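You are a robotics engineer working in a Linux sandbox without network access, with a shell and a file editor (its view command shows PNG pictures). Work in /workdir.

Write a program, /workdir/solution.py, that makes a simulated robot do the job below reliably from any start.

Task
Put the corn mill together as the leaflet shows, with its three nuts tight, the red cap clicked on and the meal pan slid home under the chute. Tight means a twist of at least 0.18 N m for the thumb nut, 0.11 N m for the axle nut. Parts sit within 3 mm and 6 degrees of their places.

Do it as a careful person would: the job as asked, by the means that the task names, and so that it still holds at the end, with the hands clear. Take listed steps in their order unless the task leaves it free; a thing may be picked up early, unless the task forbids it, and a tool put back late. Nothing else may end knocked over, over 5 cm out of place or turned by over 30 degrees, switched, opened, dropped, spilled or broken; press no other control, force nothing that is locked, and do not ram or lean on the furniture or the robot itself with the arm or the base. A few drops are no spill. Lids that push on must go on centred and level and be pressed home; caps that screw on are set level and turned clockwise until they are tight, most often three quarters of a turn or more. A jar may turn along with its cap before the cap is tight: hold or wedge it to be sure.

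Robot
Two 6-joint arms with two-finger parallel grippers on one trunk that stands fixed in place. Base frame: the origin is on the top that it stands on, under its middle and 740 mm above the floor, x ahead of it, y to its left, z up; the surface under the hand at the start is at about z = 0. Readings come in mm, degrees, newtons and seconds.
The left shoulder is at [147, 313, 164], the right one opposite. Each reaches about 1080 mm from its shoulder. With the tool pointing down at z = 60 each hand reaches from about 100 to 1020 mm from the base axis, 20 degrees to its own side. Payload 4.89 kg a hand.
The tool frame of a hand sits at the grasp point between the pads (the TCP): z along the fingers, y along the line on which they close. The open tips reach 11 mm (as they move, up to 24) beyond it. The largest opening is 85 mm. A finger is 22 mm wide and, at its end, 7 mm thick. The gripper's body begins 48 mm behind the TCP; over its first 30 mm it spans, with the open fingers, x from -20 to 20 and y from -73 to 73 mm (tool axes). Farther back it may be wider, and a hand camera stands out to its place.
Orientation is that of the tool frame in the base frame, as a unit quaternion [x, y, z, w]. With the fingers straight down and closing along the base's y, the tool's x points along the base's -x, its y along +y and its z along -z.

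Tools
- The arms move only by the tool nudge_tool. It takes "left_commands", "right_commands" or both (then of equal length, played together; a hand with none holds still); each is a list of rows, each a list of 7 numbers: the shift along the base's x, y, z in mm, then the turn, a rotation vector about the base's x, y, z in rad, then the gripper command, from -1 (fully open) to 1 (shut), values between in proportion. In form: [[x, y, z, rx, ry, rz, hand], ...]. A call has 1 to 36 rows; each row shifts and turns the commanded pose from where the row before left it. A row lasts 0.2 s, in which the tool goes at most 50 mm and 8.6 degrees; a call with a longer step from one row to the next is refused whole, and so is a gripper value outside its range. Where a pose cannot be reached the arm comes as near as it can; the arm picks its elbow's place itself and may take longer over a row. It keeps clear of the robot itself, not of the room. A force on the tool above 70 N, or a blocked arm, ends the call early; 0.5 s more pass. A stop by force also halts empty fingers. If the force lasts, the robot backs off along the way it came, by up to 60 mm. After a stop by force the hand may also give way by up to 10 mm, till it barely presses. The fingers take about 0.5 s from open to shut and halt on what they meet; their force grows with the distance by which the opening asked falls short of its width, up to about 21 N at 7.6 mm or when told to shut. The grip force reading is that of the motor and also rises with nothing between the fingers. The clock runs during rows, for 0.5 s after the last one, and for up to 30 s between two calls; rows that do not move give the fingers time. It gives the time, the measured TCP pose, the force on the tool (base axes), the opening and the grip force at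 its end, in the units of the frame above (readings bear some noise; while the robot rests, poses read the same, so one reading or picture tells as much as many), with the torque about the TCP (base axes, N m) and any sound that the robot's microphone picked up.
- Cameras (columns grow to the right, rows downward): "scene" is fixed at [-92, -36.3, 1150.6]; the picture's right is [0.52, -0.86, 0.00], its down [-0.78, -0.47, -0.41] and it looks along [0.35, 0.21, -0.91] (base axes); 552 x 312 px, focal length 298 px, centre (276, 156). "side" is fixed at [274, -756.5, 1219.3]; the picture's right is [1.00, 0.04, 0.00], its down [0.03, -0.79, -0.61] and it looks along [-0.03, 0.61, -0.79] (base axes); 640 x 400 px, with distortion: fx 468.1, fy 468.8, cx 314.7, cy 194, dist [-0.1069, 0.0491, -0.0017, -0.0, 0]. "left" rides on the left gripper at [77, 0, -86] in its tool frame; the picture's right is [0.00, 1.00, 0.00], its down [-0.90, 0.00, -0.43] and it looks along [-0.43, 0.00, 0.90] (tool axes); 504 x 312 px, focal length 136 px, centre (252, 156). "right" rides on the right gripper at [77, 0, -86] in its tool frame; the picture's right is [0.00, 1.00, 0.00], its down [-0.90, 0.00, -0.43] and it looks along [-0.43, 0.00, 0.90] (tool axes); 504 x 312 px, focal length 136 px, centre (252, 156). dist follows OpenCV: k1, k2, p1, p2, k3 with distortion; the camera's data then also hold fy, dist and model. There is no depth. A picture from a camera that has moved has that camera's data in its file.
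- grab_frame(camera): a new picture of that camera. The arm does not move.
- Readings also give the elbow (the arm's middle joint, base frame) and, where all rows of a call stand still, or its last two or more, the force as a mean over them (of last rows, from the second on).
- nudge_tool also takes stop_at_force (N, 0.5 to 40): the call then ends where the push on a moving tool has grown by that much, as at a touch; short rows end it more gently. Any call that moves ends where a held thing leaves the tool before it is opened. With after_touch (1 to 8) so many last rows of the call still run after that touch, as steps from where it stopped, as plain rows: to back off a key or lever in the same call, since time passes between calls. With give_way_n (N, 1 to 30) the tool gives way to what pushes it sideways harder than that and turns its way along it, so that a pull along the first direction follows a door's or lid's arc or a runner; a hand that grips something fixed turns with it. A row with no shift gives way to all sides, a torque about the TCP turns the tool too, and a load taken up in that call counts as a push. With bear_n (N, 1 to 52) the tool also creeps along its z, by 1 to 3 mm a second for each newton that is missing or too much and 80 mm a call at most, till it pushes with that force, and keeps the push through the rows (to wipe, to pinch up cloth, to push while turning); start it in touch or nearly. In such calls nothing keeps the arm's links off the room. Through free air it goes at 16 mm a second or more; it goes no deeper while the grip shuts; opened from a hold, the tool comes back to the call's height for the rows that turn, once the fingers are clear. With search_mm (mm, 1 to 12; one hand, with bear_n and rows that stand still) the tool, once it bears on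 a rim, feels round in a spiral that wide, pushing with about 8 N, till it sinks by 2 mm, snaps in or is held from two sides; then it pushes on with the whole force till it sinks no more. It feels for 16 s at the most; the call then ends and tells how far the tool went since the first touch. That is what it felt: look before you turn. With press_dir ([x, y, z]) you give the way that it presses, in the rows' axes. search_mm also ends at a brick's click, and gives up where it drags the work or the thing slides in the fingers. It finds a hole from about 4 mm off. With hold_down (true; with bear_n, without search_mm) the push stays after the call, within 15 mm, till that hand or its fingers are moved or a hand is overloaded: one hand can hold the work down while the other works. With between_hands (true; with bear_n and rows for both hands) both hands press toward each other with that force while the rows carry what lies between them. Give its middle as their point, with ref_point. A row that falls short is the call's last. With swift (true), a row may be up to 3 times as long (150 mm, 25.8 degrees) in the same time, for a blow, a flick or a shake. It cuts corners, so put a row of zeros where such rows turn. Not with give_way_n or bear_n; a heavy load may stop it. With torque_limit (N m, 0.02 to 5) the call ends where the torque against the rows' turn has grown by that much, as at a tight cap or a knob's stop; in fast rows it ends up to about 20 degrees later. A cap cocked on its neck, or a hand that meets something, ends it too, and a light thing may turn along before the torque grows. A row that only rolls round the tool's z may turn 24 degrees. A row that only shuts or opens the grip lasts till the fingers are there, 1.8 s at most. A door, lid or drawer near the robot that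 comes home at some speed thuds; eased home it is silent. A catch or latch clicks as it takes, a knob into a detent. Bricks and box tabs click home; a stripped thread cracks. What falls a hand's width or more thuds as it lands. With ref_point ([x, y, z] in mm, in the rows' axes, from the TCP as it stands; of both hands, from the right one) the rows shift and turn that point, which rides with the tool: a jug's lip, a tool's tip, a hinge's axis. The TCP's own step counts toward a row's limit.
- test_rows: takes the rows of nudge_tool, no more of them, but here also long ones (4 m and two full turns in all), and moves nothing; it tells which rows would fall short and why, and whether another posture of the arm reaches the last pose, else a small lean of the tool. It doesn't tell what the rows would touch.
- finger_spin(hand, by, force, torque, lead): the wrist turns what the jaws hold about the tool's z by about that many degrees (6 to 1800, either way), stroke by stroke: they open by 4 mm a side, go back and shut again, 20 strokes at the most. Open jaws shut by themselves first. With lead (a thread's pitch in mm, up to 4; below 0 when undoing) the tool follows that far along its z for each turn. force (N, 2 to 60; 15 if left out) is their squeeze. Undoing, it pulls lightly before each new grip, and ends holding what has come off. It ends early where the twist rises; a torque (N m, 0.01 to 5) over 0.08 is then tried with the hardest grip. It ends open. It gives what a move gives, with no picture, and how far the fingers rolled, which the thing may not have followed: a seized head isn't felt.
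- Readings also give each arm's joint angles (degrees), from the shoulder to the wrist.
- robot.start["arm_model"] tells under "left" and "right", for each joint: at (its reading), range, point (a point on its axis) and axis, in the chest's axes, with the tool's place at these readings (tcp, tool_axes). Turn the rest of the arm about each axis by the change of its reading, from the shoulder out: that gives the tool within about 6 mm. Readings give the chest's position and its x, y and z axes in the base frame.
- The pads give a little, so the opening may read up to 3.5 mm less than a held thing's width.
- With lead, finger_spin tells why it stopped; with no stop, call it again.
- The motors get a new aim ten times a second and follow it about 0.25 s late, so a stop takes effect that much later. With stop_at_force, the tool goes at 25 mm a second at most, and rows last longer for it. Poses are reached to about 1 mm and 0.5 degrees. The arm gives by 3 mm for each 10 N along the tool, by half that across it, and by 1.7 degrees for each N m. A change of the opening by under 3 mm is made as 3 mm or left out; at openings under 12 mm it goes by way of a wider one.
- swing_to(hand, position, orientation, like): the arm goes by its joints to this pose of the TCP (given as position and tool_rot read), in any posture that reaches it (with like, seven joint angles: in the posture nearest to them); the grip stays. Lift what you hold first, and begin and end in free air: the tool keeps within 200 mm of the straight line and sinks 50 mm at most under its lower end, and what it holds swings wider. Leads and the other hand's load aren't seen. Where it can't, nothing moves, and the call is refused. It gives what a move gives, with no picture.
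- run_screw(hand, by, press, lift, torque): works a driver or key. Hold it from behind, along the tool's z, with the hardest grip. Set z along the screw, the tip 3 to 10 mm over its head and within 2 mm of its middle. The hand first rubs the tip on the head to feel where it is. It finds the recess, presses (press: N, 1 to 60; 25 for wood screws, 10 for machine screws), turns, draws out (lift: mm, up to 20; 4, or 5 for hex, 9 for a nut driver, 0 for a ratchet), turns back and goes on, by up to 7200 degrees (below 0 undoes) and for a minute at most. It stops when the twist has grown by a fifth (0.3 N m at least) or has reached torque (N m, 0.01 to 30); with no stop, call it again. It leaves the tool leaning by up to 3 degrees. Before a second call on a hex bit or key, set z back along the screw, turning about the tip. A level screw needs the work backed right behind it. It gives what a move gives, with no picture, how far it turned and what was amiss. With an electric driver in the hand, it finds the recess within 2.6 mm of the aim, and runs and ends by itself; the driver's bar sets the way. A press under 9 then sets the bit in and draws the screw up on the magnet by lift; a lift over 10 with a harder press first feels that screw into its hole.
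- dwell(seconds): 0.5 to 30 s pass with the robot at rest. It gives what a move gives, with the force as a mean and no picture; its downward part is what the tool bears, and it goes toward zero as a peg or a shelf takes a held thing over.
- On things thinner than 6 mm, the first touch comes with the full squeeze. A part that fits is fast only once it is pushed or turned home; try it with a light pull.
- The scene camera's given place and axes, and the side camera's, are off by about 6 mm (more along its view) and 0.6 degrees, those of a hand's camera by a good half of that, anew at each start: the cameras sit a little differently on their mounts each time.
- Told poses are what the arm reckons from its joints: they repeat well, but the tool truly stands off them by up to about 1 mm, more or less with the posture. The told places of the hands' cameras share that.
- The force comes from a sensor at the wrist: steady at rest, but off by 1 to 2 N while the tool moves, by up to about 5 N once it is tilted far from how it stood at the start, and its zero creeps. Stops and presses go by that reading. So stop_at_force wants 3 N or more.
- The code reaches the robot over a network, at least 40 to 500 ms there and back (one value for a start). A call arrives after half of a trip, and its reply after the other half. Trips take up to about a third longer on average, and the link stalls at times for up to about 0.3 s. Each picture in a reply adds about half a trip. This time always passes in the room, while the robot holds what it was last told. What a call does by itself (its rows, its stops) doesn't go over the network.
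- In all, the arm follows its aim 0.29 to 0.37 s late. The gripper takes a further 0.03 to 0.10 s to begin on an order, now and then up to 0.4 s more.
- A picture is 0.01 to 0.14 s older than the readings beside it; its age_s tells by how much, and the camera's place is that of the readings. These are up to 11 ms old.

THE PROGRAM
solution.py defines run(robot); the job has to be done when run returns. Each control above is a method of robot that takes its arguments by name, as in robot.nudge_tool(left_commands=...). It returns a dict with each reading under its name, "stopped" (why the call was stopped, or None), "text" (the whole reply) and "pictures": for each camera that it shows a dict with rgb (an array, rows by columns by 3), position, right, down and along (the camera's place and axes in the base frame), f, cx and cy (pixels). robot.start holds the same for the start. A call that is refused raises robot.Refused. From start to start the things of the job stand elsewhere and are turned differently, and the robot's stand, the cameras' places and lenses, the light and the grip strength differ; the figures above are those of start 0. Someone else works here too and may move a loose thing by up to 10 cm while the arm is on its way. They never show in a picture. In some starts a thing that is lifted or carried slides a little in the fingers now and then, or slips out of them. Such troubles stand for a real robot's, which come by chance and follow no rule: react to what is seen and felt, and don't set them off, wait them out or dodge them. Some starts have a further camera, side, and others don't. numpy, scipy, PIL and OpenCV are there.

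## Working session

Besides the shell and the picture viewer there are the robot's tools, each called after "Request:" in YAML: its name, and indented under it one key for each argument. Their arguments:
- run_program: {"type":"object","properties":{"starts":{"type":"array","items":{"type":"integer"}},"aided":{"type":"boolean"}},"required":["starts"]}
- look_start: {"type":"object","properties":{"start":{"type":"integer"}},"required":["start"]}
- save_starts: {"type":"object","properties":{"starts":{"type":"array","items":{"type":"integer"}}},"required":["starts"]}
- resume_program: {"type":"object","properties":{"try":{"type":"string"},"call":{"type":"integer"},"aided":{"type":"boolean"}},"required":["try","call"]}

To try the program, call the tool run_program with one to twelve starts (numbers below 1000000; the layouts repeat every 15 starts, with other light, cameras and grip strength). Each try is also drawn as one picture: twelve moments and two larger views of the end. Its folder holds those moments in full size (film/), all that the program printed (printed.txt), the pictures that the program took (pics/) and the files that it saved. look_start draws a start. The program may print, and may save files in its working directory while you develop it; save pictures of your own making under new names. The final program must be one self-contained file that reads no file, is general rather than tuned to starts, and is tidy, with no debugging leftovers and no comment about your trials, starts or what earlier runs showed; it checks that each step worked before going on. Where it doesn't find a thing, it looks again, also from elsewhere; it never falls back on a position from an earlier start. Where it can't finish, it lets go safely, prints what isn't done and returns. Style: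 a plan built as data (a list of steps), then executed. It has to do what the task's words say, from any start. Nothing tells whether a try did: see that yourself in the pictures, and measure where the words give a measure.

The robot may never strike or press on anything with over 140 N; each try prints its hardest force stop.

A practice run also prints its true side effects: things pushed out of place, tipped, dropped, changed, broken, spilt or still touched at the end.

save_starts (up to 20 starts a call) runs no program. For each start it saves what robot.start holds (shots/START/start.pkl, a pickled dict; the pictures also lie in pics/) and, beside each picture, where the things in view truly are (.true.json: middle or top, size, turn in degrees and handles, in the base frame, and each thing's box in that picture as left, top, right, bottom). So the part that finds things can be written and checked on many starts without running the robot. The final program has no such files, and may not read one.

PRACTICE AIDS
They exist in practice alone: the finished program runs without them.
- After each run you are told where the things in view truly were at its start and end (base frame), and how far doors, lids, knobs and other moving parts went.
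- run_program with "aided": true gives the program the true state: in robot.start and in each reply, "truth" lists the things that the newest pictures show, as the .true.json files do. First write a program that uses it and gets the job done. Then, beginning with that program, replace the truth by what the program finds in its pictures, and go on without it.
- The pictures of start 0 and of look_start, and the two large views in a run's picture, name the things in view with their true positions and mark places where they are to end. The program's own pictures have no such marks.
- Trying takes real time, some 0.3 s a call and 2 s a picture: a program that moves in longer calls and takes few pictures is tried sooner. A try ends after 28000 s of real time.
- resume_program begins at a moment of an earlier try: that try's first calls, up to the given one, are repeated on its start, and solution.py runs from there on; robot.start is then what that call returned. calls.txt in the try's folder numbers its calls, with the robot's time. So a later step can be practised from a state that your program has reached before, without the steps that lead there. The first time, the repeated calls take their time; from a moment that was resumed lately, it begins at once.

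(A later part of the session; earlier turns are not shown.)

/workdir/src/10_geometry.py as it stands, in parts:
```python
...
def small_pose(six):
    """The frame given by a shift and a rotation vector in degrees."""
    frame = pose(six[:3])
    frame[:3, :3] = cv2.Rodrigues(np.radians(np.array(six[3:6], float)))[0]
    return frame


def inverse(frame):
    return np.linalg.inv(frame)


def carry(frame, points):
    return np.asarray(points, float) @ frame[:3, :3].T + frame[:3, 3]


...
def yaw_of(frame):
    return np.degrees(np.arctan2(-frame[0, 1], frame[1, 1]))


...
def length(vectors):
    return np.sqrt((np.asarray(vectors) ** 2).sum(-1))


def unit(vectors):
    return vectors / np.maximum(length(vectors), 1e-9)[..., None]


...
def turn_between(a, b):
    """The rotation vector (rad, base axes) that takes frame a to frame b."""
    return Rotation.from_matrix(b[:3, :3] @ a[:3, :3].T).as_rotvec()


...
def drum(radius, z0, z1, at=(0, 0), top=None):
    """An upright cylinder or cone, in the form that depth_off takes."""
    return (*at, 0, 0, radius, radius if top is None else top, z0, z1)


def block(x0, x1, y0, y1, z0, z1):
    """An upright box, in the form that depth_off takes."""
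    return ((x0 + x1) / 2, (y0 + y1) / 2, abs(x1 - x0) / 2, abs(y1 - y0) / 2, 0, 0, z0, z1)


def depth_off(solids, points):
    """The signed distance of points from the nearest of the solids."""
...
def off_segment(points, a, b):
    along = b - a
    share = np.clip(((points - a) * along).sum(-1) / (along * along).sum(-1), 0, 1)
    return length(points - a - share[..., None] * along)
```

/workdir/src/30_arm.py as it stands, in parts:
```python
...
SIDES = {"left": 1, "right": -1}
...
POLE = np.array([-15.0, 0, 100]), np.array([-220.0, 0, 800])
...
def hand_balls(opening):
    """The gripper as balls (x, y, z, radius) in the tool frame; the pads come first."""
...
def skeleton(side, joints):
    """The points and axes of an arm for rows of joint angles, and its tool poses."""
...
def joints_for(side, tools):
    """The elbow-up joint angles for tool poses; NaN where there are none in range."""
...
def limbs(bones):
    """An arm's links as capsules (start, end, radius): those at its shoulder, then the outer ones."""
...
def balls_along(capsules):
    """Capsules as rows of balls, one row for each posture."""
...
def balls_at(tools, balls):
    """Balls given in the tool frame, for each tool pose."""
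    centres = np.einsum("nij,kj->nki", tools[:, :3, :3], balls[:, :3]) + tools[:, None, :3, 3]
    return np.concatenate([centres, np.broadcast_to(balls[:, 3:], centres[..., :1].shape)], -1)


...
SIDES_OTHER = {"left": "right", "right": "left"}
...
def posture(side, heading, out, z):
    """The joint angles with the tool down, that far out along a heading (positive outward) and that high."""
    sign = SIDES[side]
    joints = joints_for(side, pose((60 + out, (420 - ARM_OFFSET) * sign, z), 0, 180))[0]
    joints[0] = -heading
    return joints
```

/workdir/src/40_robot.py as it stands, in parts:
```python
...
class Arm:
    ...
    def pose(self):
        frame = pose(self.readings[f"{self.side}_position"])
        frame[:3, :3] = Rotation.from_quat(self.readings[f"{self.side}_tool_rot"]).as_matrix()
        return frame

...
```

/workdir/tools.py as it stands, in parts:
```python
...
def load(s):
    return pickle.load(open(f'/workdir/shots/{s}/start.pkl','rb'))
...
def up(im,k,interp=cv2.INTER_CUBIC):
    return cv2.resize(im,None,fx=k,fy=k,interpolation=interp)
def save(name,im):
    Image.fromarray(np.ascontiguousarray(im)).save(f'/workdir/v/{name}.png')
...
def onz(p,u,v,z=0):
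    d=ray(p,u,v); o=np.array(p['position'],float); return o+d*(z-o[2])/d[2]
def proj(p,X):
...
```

View /workdir/v/a.png

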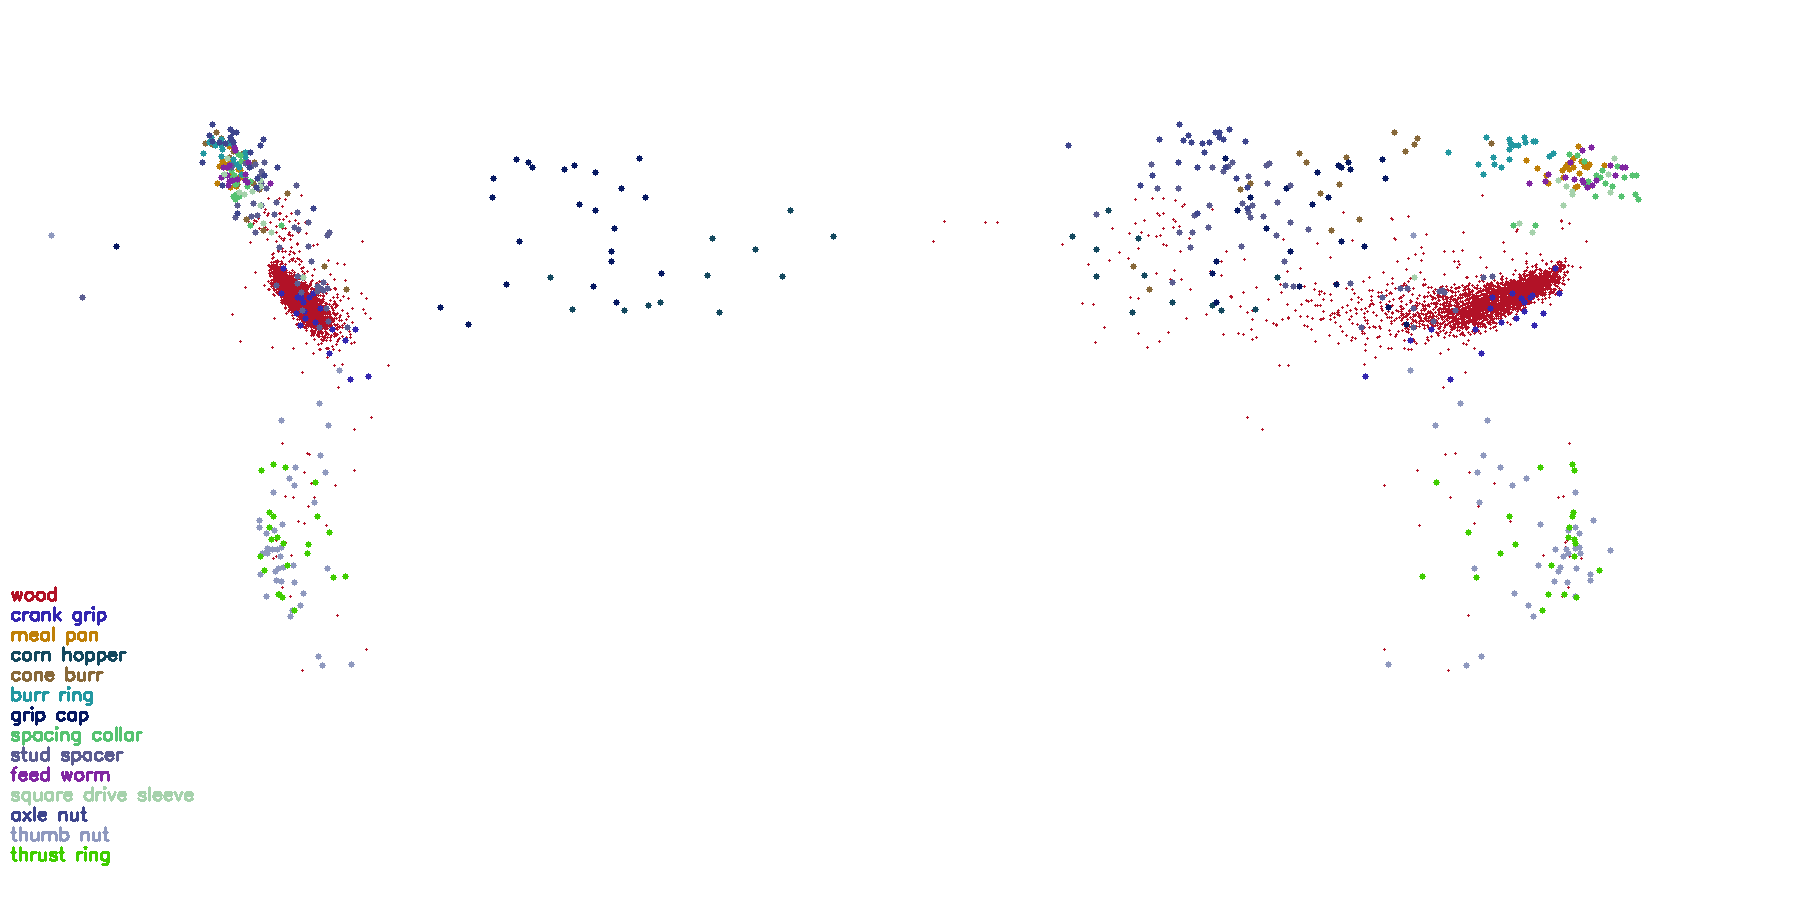

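```bash
cd /workdir; cat > src/20_parts.py <<'E'


# ---------------------------------------------------------------- how things look

# Weights on red, green and blue (with the wood at 1, 1, 1) under which a colour stands out by about 1.
TINTS = np.array([[-2.2, 3.05, -0.85], [1.85, -2.6, 0.75], [0, 1.8, -1.8], [0, -2.4, 2.4],
                  [-0.65, -0.65, -0.65], [0.65, 0.65, 0.65]], np.float32)
GREEN, RED, YELLOW, PALE, DARK, LIGHT = range(6)
FAR_SIDE, ALL_ROUND, NEAR_SIDE = -1, 0, 1


def edge_rows(points, normals, z, tint, shows):
    """Level edge points as rows (x, y, z, normal x, normal y, tint, side on which the edge shows)."""
    ones = np.ones((len(points), 1))
    return np.hstack([points, z * ones, normals * ones, tint * ones, shows * ones])


def circle(radius, z, tint, shows=FAR_SIDE, at=(0, 0), arc=(0, 360)):
    """A round edge; a negative radius makes it the rim of a hole."""
    count = int(np.clip(abs(radius) * np.radians(arc[1] - arc[0]) / 2.5, 16, 60))
    angles = np.radians(np.linspace(*arc, 2 * count + 1)[1::2])
    normals = np.stack([np.cos(angles), np.sin(angles)], -1)
    return edge_rows(at + abs(radius) * normals, np.sign(radius) * normals, z, tint, shows)


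def sides(corners, z, tint, shows=FAR_SIDE, trim=2.0):
    """The straight edges between corners, with the face on their left."""
    rows = []
    for a, b in zip(np.array(corners, float), np.array(corners[1:], float)):
        along, count = unit(b - a), int(np.clip(length(b - a) / 3, 7, 40))
        rows.append(edge_rows(np.linspace(a + trim * along, b - trim * along, count), (along[1], -along[0]), z, tint, shows))
    return np.vstack(rows)


def oblong(x0, x1, y0, y1):
    return [(x0, y0), (x1, y0), (x1, y1), (x0, y1), (x0, y0)]


def round_hole(radius, z, at=(0, 0)):
    return circle(-radius, z, LIGHT, ALL_ROUND, at)


def square_hole(z, half=8.2):
    return sides(oblong(-half, half, -half, half)[::-1], z, LIGHT, ALL_ROUND)


def ears(start, z, tint):
    return np.vstack([sides(way * np.array([(start, -14), (102, -14), (102, 14), (start, 14)]), z, tint) for way in (1, -1)])


# ---------------------------------------------------------------- the mill and its parts

@dataclass(eq=False)
class Kind:
    """A sort of thing. Its origin lies at its foot; it looks the same every period degrees, 0 if it is round."""
    name: str
    period: float
    solids: list
    edges: list
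    count: int = 1

    def __post_init__(self):
        self.edges = np.vstack(self.edges)
        x, y, half_x, half_y, r0, r1, z0, z1 = np.array(self.solids, float).T
        self.height = z1.max()
        self.radius = (np.hypot(abs(x) + half_x, abs(y) + half_y) + np.maximum(r0, r1)).max()
        self.extent = np.hypot(self.radius, self.height)


@dataclass(eq=False)
class Thing:
    """Something seen: how well it matched, and how far it may lie from where it was seen."""
    kind: Kind
    pose: np.ndarray
    match: float = 1.0
    doubt: float = 1.0


STUD_SPAN = 88.0
MILL = Kind("mill", 360,
            [block(-112, 55, -75, 75, 0, 10), drum(46.5, 50, 81), drum(30, 10, 50), block(-14, 14, -102, 102, 64, 80),
             block(-69, -40, -14, 14, 50, 69), drum(4, 66, 186), drum(3, 80, 116, (0, STUD_SPAN)), drum(3, 80, 116, (0, -STUD_SPAN))],
            [sides(oblong(-111.5, 54.5, -74.5, 74.5), 10, GREEN, trim=4),
             *(sides(way * np.array([(13.5, 50), (13.5, 101.3), (-13.5, 101.3), (-13.5, 50)]), 80, GREEN) for way in (1, -1)),
             circle(46.5, 81, GREEN, arc=(-65, 65)), circle(-39.7, 81, LIGHT, ALL_ROUND)])
LEAFLET = Kind("leaflet", 360,
               [block(15 * step, 193 - 6 * step, -211, 211, 29.5 * step, 29.5 * (step + 1)) for step in range(9)],
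               [sides([(14, 210), (0, 210), (0, -210), (14, -210)], 0, PALE, ALL_ROUND)])
PAN = Kind("meal pan", 180, [block(-33, 33, -28, 28, 0, 32)],
           [sides(oblong(-33, 33, -28, 28), 32, PALE, ALL_ROUND, trim=9)])
THRUST_RING = Kind("thrust ring", 0, [drum(14, 0, 8)],
                   [circle(13.8, 8, YELLOW), round_hole(4.3, 8), circle(13.8, 0, YELLOW, NEAR_SIDE)])
SLEEVE = Kind("square drive sleeve", 90, [drum(15, 0, 3), block(-8, 8, -8, 8, 0, 100)],
              [sides(oblong(-8, 8, -8, 8), 100, PALE, ALL_ROUND), round_hole(4.3, 100), circle(14.8, 3, PALE)])
CONE = Kind("cone burr", 90, [drum(26, 0, 24, top=17)],
            [circle(25.5, 2, DARK, ALL_ROUND), square_hole(24)])
WORM = Kind("feed worm", 90, [drum(17.5, 0, 38)], [circle(17, 38, PALE), square_hole(38)])
BURR_RING = Kind("burr ring", 180, [drum(47, 0, 12), block(-102, 102, -14, 14, 0, 12)],
                 [circle(47, 12, PALE, arc=(22, 158)), circle(47, 12, PALE, arc=(202, 338)), ears(48, 12, PALE),
                  circle(-22.5, 12, PALE, ALL_ROUND), *(round_hole(3.7, 12, (way * STUD_SPAN, 0)) for way in (1, -1))])
HOPPER = Kind("corn hopper", 180, [drum(30, 0, 55, top=50), block(-102, 102, -14, 14, 0, 5)],
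              [circle(50, 55, RED), ears(55, 5, RED)])
SPACER = Kind("stud spacer", 0, [drum(10, 0, 8)],
              [circle(9.8, 8, DARK), round_hole(3.7, 8), circle(9.8, 0, DARK, NEAR_SIDE)], count=2)
THUMB_NUT = Kind("thumb nut", 0, [drum(14, 0, 15)],
                 [circle(13.4, 15, YELLOW), round_hole(3, 15), circle(13.4, 0, YELLOW, NEAR_SIDE)], count=2)
COLLAR = Kind("spacing collar", 90, [drum(16, 0, 16)], [circle(16, 16, PALE), square_hole(16)])
PIN_SPAN = 100.0
CRANK = Kind("mill crank", 360,
             [drum(17, 0, 20), drum(19, 0, 22, (-60, 0)), block(-60, 100, -8, 8, 0, 9), drum(12.5, 0, 9, (PIN_SPAN, 0)),
              drum(4.5, 9, 58.5, (PIN_SPAN, 0))],
             [circle(16.7, 20, GREEN, arc=(35, 145)), circle(16.7, 20, GREEN, arc=(215, 325)), square_hole(20),
              circle(18.5, 22, GREEN, at=(-60, 0), arc=(35, 325)), circle(12.5, 9, GREEN, at=(PIN_SPAN, 0), arc=(-130, 130)),
              sides([(22, -8), (88, -8)], 9, GREEN), sides([(88, 8), (22, 8)], 9, GREEN)])
AXLE_NUT = Kind("axle nut", 0, [drum(17, 0, 20)], [circle(16.4, 15, DARK), circle(16.8, 0, DARK, NEAR_SIDE)])
GRIP = Kind("crank grip", 0, [drum(13.5, 0, 40)], [round_hole(4.4, 40)])
CAP = Kind("grip cap", 0, [drum(9, 0, 14)], [circle(9, 11, RED), circle(9, 0, RED, NEAR_SIDE)])
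PARTS = [HOPPER, BURR_RING, CRANK, PAN, CONE, WORM, COLLAR, SLEEVE, AXLE_NUT, THUMB_NUT, THRUST_RING, SPACER, CAP, GRIP]
E
cat > src/35_vision.py <<'E'


# ---------------------------------------------------------------- pictures

class View:
    """A hand camera's picture with its colours balanced on the wood."""

    def __init__(self, picture, camera, robot_balls):
        self.camera, self.told = camera, pose(picture["position"])
        self.told[:3, :3] = Rotation.from_matrix(np.array([picture[axis] for axis in ("right", "down", "along")]).T).as_matrix()
        self.lens = np.array([[picture["f"], 0, picture["cx"] - 0.5], [0, picture["f"], picture["cy"] - 0.5], [0, 0, 1]])
        rgb = np.asarray(picture["rgb"], np.float32)
        red, green, blue = np.moveaxis(rgb, -1, 0)
        wood = (red > 1.03 * green) & (red < 1.4 * green) & (green > 1.12 * blue) & (green < 2 * blue) & (green > 60)
        level = np.median(rgb[wood], 0) if wood.sum() > 500 else np.array([185, 155, 110])
        self.image = cv2.GaussianBlur((rgb / level).astype(np.float32), (0, 0), 0.5)
        height, width = red.shape
        columns, rows = np.meshgrid(np.arange(1.5, width, 4), np.arange(1.5, height, 4))
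        rays = unit(np.stack([columns, rows, 1 + 0 * rows], -1) @ inverse(self.lens).T @ self.frame[:3, :3].T)
        centres = robot_balls[:, :3] - self.eye
        covered = (rays @ centres.T > np.sqrt(np.maximum((centres ** 2).sum(1) - robot_balls[:, 3] ** 2, 0))).any(-1)
        self.steepness = cv2.resize(np.maximum(-rays[..., 2], 0).astype(np.float32), (width, height))
        self.clear = cv2.resize((~covered).astype(np.uint8), (width, height), interpolation=cv2.INTER_NEAREST)
        self.clear[[0, 1, -2, -1]] = self.clear[:, [0, 1, -2, -1]] = 0

    @property
    def frame(self):
        return self.told @ self.camera.correction

    @property
    def eye(self):
        return self.frame[:3, 3]

    def project(self, points):
        rays = carry(inverse(self.frame), points) @ self.lens.T
        return rays[..., :2] / np.maximum(rays[..., 2:], 1.0)

    def shows(self, points):
        pixels = np.clip(self.project(points) + 0.5, 0, np.array(self.clear.shape[::-1]) - 1).astype(int)
        return self.clear[pixels[..., 1], pixels[..., 0]] > 0

    def colours(self, pixels):
        return cv2.remap(self.image, pixels.astype(np.float32), None, cv2.INTER_CUBIC, borderMode=cv2.BORDER_REPLICATE)


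@dataclass
class Camera:
    """How a hand camera really sits, relative to where it is told to be."""
    correction: np.ndarray = field(default_factory=pose)


def hidden(points, eye, things):
    """Which points lie behind one of the things."""
    behind = np.zeros(len(points), bool)
    for thing in things:
        if off_segment(thing.pose[:3, 3], points.mean(0), eye) < thing.kind.extent + np.ptp(points, axis=0).max():
            steps = points[:, None] + unit(eye - points)[:, None] * np.geomspace(4, 200, 28)[:, None]
            behind |= (depth_off(thing.kind.solids, carry(inverse(thing.pose), steps)) < -0.7).any(1)
    return behind


# ---------------------------------------------------------------- fitting a shape to its edges

class EdgeSight:
    """The edge points of a thing that one view shows, and where it shows them."""

    def __init__(self, view, thing, others=()):
        edges, points = thing.kind.edges, carry(thing.pose, thing.kind.edges[:, :3])
        facing = (unit(view.eye - points) * (edges[:, 3:5] @ thing.pose[:3, :2].T)).sum(1)
        showing = view.shows(points) & ((edges[:, 6] == ALL_ROUND) | (edges[:, 6] * (facing - 0.05) > 0))
        if showing.any():
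            showing[showing] = ~hidden(points[showing], view.eye, [thing, *others])
        self.view, self.edges, self.share = view, edges[showing], showing.mean()

    def measure(self, frame, reach):
        """The points, how far (px) the picture's edge lies outside each, its contrast, and px per mm of a point's shift."""
        view, points = self.view, carry(frame, self.edges[:, :3])
        normals = self.edges[:, 3:5] @ frame[:3, :2].T
        pixels = view.project(points)
        slopes = (view.project(points[:, None] + 0.01 * np.eye(3)) - pixels[:, None]) / 0.01
        along = unit(np.einsum("nk,nkj->nj", np.cross(frame[:3, 2], normals), slopes))
        across = along[:, ::-1] * [1, -1]
        across *= np.sign(np.einsum("nk,nkj,nj->n", normals, slopes, across))[:, None]
        offsets = np.arange(-reach - 1, reach + 1.01, 0.25)
        profile = np.einsum("nsc,nc->ns", view.colours(pixels[:, None] + offsets[:, None] * across[:, None]),
                            TINTS[self.edges[:, 5].astype(int)])
        drop, offsets = profile[:, :-6] - profile[:, 6:], offsets[3:-3]
        peaked = (drop[:, 1:-1] >= drop[:, :-2]) & (drop[:, 1:-1] > drop[:, 2:])
        best = 1 + np.argmax(peaked * drop[:, 1:-1] * np.exp(-0.5 * (offsets[1:-1] / reach) ** 2), 1)
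        before, peak, after = (drop[np.arange(len(best)), best + k] for k in (-1, 0, 1))
        offset = offsets[best] + np.clip(0.125 * (after - before) / np.maximum(2 * peak - before - after, 1e-6), -0.25, 0.25)
        contrast = np.clip((peak - 0.06) / 0.3, 0, 1) * peaked[np.arange(len(best)), best - 1]
        return points, offset, contrast, np.einsum("nkj,nj->nk", slopes, across)


def sensitivity(frame, points, gains):
    """Pixels per mm and per degree, for shifts and turns of points about a frame's own axes."""
    gains = gains @ frame[:3, :3]
    return np.hstack([gains, np.radians(np.cross(carry(inverse(frame), points), gains))])


def fit(thing, views, freedom, others=(), reach=3.0, pivot=None, camera=None):
    """The thing moved onto its edges in the views, with how well it then matches.

    freedom gives the likely shifts and turns along the axes of the pivot frame (its own by default).
    With a camera, that camera's correction is fitted along with it.
    """
    pivot = thing.pose if pivot is None else pivot
    spread = np.array([*freedom, *(CAMERA_FREEDOM if camera else ())], float) + 1e-3
    change, placed = np.zeros(len(spread)), thing
    if camera:
        change[6:] = [*camera.correction[:3, 3], *np.degrees(turn_between(pose(), camera.correction))]
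    for turn, width in enumerate((reach, reach, (reach + 1.25) / 2, 1.5, 1.25, 1.25)):
        if turn in (0, 3):
            sights = [sight for sight in (EdgeSight(view, placed, others) for view in views) if len(sight.edges)]
            if not sights:
                return replace(thing, match=0.0)
        normal, pull, agreement = np.diag(spread ** -2), -change / spread ** 2, []
        for sight in sights:
            points, offset, contrast, gains = sight.measure(placed.pose, round(width * 4) / 4)
            rows = sensitivity(pivot, points, gains)
            if camera:
                rows = np.hstack([rows, -sensitivity(sight.view.frame, points, gains)])
            weight = contrast / (1 + (offset / (0.35 * width)) ** 2) ** 2 * EDGE_TRUST / max(len(points), 30)
            normal, pull = normal + rows.T @ (rows * weight[:, None]), pull + rows.T @ (weight * offset)
            agreement.append(contrast * np.exp(-(offset / 0.7) ** 2))
        change += np.linalg.solve(normal, pull)
        placed = replace(thing, pose=pivot @ small_pose(change) @ inverse(pivot) @ thing.pose)
        if camera:
            camera.correction = small_pose(change[6:])
    agreement = np.concatenate(agreement)
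    return replace(placed, match=agreement.sum() / max(len(agreement), len(thing.kind.edges) / 4))


EDGE_TRUST = 200.0
CAMERA_FREEDOM = (3, 3, 5, 0.35, 0.35, 0.35)


def standing(kind, shift=8.0, turn=8.0, rise=0.0):
    """The freedom of a thing that stands level."""
    return shift, shift, rise, 0, 0, turn if kind.period else 0


# ---------------------------------------------------------------- finding things on the table

TABLE = np.array([[-60.0, -720], [700, 720]])


class Map:
    """The views laid over one another on level planes, on a grid of the table."""

    def __init__(self, views, cell, blockers=()):
        self.views, self.cell, self.layers = views, cell, {}
        self.size = tuple(np.ceil((TABLE[1] - TABLE[0]) / cell).astype(int))
        self.weights = []
        for view in views:
            clear = view.clear.copy()
            for thing in blockers:
                for corners in outlines(thing):
                    cv2.fillConvexPoly(clear, cv2.convexHull(np.clip(view.project(corners), -3e3, 3e3).astype(np.int32)), 0)
            self.weights.append(clear * view.steepness ** 4 * np.float32(300 / max(view.eye[2], 200)) ** 2)

    def layer(self, z, tint):
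        """How much of the tint the views agree on at that height."""
        if (z, tint) not in self.layers:
            total = np.zeros((*self.size[::-1], 2), np.float32)
            grid = np.array([[self.cell, 0, TABLE[0, 0]], [0, self.cell, TABLE[0, 1]], [0, 0, z], [0, 0, 1]])
            for view, weight in zip(self.views, self.weights):
                to_pixels = view.lens @ inverse(view.frame)[:3] @ grid
                amount = np.clip(view.image @ TINTS[tint] - min(TINTS[tint].sum(), 0), 0, 2 if tint == LIGHT else 1)
                total += cv2.warpPerspective(np.dstack([amount * weight, weight]).astype(np.float32), to_pixels, self.size,
                                             flags=cv2.INTER_LINEAR | cv2.WARP_INVERSE_MAP)
            self.layers[z, tint] = np.where(total[..., 1] > 0.03, total[..., 0] / (total[..., 1] + 1e-6), np.nan)
        return self.layers[z, tint]

    def candidates(self, kind, count):
        """The poses at which the kind's edges fit best."""
        edges = kind.edges[kind.edges[:, 6] != NEAR_SIDE]
        span = length(edges[:, :2]).max()
        inset, half = np.clip(span / 25, 2.2, 6), int(span / self.cell) + 5
        best, best_yaw = np.full(self.size[::-1], -1.0), np.zeros(self.size[::-1])
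        for yaw in np.arange(0, kind.period or 1, min(np.degrees(1.6 * inset / span), 15)):
            turned, score = pose(yaw=yaw)[:2, :2].T, 0
            for z, tint in np.unique(edges[:, [2, 5]], axis=0):
                group, kernel = edges[(edges[:, 2] == z) & (edges[:, 5] == tint)], np.zeros((2 * half + 1,) * 2, np.float32)
                for way in (1, -1):
                    cells = np.round((group[:, :2] - way * inset * group[:, 3:5]) @ turned / self.cell).astype(int) + half
                    np.add.at(kernel, (cells[:, 1], cells[:, 0]), way / len(edges))
                layer = np.nan_to_num(self.layer(z, int(tint)), nan=1.9 if tint == LIGHT else 0.0)
                score = score + cv2.filter2D(layer, -1, kernel)
            best_yaw[score > best] = yaw
            best = np.maximum(best, score)
        found = []
        for _ in range(count):
            row, column = np.unravel_index(best.argmax(), best.shape)
            found.append(Thing(kind, pose((*(TABLE[0] + self.cell * np.array([column, row])), 0), best_yaw[row, column]), best[row, column]))
            cv2.circle(best, (int(column), int(row)), int(max(span, 20) / self.cell), -1, -1)
        return found


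def outlines(thing):
    """For each of a thing's solids, points whose hull encloses it."""
    ring = np.stack([np.cos(np.arange(12) * np.pi / 6), np.sin(np.arange(12) * np.pi / 6)], -1)
    for x, y, half_x, half_y, r0, r1, z0, z1 in thing.kind.solids:
        rims = [np.c_[(x, y) + np.sign(ring.round(3)) * (half_x, half_y) + (r + 2) * ring, np.full(12, z)] for r, z in ((r0, z0), (r1, z1))]
        yield carry(thing.pose, np.vstack(rims))


def best_views(thing, views, count):
    """The views that show a thing largest and most from above."""
    middle = carry(thing.pose, (0, 0, thing.kind.height))
    worth = [view.shows(carry(thing.pose, thing.kind.edges[:, :3])).mean() * unit(view.eye - middle)[2] ** 2 / length(view.eye - middle)
             for view in views]
    return [views[k] for k in np.argsort(worth)[::-1][:count] if worth[k] > 0.3 * max(worth)]
E
cat > vt.py <<'E'
"""offline vision harness"""
import glob,pickle,sys,time,json
exec(''.join(open(f).read() for f in sorted(glob.glob('/workdir/src/[1-3]*.py'))))
from tools import save,grid,up
np.set_printoptions(suppress=True,precision=2,linewidth=160)
KINDS={k.name:k for k in PARTS+[LEAFLET]}
def robot_balls(side,joints,other,opening,tool):
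    balls=[]
    for s,j in ((side,joints),(SIDES_OTHER[side],other)):
        inner,outer=limbs(skeleton(s,j)); balls.append(balls_along(inner+outer[:2])[0])
    balls.append(balls_along([(POLE[0][None],POLE[1][None],25)])[0]); balls.append(np.array([[0,0,20,58],[20,0,75,45],[-40,0,75,45],[-90,0,75,45]]))
    h=hand_balls(opening); balls.append(balls_at(tool[None],h[h[:,2]>-90])[0])
    return np.vstack(balls)
def load_view(f,side,cam):
    p,r=pickle.load(open(f,'rb'))
    j=joints_for(side,r['tool'])[0]
    v=View(p,cam,robot_balls(side,j,posture(SIDES_OTHER[side],45,400,380),r['width'],r['tool'])); v.truth=r['truth']; v.rgb=p['rgb']; v.tool=r['tool']; return v
def true_pose(t):
    P=pose((*t['centre'][:2],t['foot_top_z'][0]),t['yaw'])
    return {'meal pan':P@pose(yaw=90),'mill crank':P@pose((-16.5,0,0)),'leaflet':P@pose(yaw=90)@pose((-96.5,0,0))}.get(t['name'],P)
def draw(v,things,k=3,box=None,meas=False,gain=1.):
    if box is None: box=(0,504,0,312)
    u0,u1,v0,v1=box; pad=cv2.copyMakeBorder(v.rgb,100,100,100,100,0)
    im=np.ascontiguousarray(up(pad[v0+100:v1+100,u0+100:u1+100],k))
    if gain!=1: im=(255*(im/255.)**(1/gain)).astype(np.uint8)
    for t in things:
        s=EdgeSight(v,t)
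        if not len(s.edges): continue
        for q in (v.project(carry(t.pose,s.edges[:,:3]))+.5-[u0,v0])*k-.5: cv2.circle(im,tuple(np.round(q*16).astype(int).tolist()),10,(255,0,255),-1,cv2.LINE_AA,4)
    return im
def around(v,t,half,k,**kw):
    c=np.clip(v.project(carry(t.pose,(0,0,t.kind.height/2))),0,[503,311]).astype(int); return draw(v,[t],k,(c[0]-half,c[0]+half,c[1]-half,c[1]+half),**kw)
E
cat > t1.py <<'E'
from vt import *
for s in range(15,21):
    cams={h:Camera() for h in SIDES}; t0=time.time()
    V={h:[load_view(f'runs/016_start{s}/s_{h}{i}.pkl',h,cams[h]) for i in range(7)] for h in SIDES}
    first=V['left'][:2]; m=Map(first,4.); t1=time.time()
    c=m.candidates(MILL,2); l=m.candidates(LEAFLET,2); t2=time.time()
    print(s,[(t.pose[:2,3],round(yaw_of(t.pose)),round(t.match,2)) for t in c+l],t1-t0,t2-t1)
    for h in SIDES:
        mill=fit(c[0],V[h][:3]+V[h][5:6],standing(MILL),reach=5,camera=cams[h]); mill=fit(mill,V[h][:3]+V[h][5:6],standing(MILL),reach=2,camera=cams[h])
        print('  ',h,mill.pose[:2,3],round(yaw_of(mill.pose),2),round(mill.match,2),cams[h].correction[:3,3],np.degrees(turn_between(pose(),cams[h].correction)),time.time()-t2)
    if s==15: save('a',grid([np.where(up(v.clear,2,0)[...,None]>0,1,.5)*draw(v,[mill,l[0]],2) for v in (V['left'][1],V['left'][2],V['left'][5],V['right'][2])],2))
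E
python t1.py
```

```text
15 [(array([260., 128.]), 0, np.float64(0.53)), (array([404., 424.]), 117, np.float64(0.11)), (array([472., 200.]), 3, np.float64(0.74)), (array([552., -92.]), 44, np.float64(0.52))] 0.13155841827392578 1.6797378063201904
   left [261.58 127.66] -0.09 0.7 [ 0.02 -0.14  2.64] [-0.36 -0.11  0.26] 0.06119871139526367
   right [258.55 129.64] 0.08 0.74 [0.   1.67 5.55] [ 0.41 -0.    0.03] 0.09780406951904297
16 [(array([ 312., -116.]), -1, np.float64(0.45)), (array([ 328., -356.]), -129, np.float64(0.14)), (array([ 536., -172.]), 3, np.float64(0.69)), (array([656.,  48.]), -91, np.float64(0.4))] 0.11411929130554199 1.8898038864135742
   left [ 314.17 -120.36] 0.06 0.61 [ 0.08  1.53 -7.4 ] [-0.21  0.01 -0.12] 0.06517696380615234
   right [ 310.82 -120.66] 0.16 0.74 [ 0.09  2.55 -5.96] [-0.32 -0.06 -0.22] 0.14638543128967285
17 [(array([312., -20.]), 0, np.float64(0.49)), (array([168., 540.]), 150, np.float64(0.11)), (array([508., -16.]), 0, np.float64(0.8)), (array([672., 200.]), -91, np.float64(0.49))] 0.15598201751708984 2.0970075130462646
   left [311.56 -18.53] 0.03 0.74 [ 0.02  1.46 -3.2 ] [ 0.08  0.14 -0.05] 0.05097818374633789
   right [305.29 -19.55] 0.25 0.59 [ -0.28   0.86 -10.7 ] [-0.14 -0.01  0.3 ] 0.10714864730834961
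18 [(array([ 308., -124.]), 0, np.float64(0.51)), (array([652., 700.]), 99, np.float64(0.12)), (array([ 544., -144.]), 0, np.float64(0.78)), (array([640.,  68.]), -91, np.float64(0.47))] 0.11577177047729492 1.6960899829864502
   left [ 309.53 -118.59] -0.23 0.78 [-0.12 -1.33  5.74] [-0.22  0.02  0.25] 0.038427114486694336
   right [ 308.36 -120.01] -0.11 0.68 [0.04 3.6  5.42] [-0.18 -0.3   0.22] 0.08859825134277344
19 [(array([312.,  76.]), 0, np.float64(0.5)), (array([ 428., -284.]), -169, np.float64(0.11)), (array([528.,  84.]), 0, np.float64(0.8)), (array([656., 296.]), -91, np.float64(0.5))] 0.10024046897888184 1.6916399002075195
   left [309.45  75.86] -0.13 0.73 [-0.02 -1.81 -0.64] [ 0.01 -0.21 -0.27] 0.05685305595397949
   right [309.63  80.75] 0.16 0.76 [-0.12  1.28  1.62] [-0.13  0.31  0.04] 0.11317086219787598
20 [(array([308., -20.]), 0, np.float64(0.48)), (array([ 412., -384.]), -63, np.float64(0.12)), (array([544., -44.]), -2, np.float64(0.79)), (array([272., 636.]), -91, np.float64(0.51))] 0.15932297706604004 2.3662641048431396
   left [312.2  -21.03] -0.14 0.73 [-0.06  1.03 -0.53] [-0.44  0.06  0.04] 0.06843686103820801
   right [311.25 -19.55] -0.3 0.68 [-0.06  4.65  1.5 ] [ 0.07 -0.11 -0.08] 0.13860821723937988
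```

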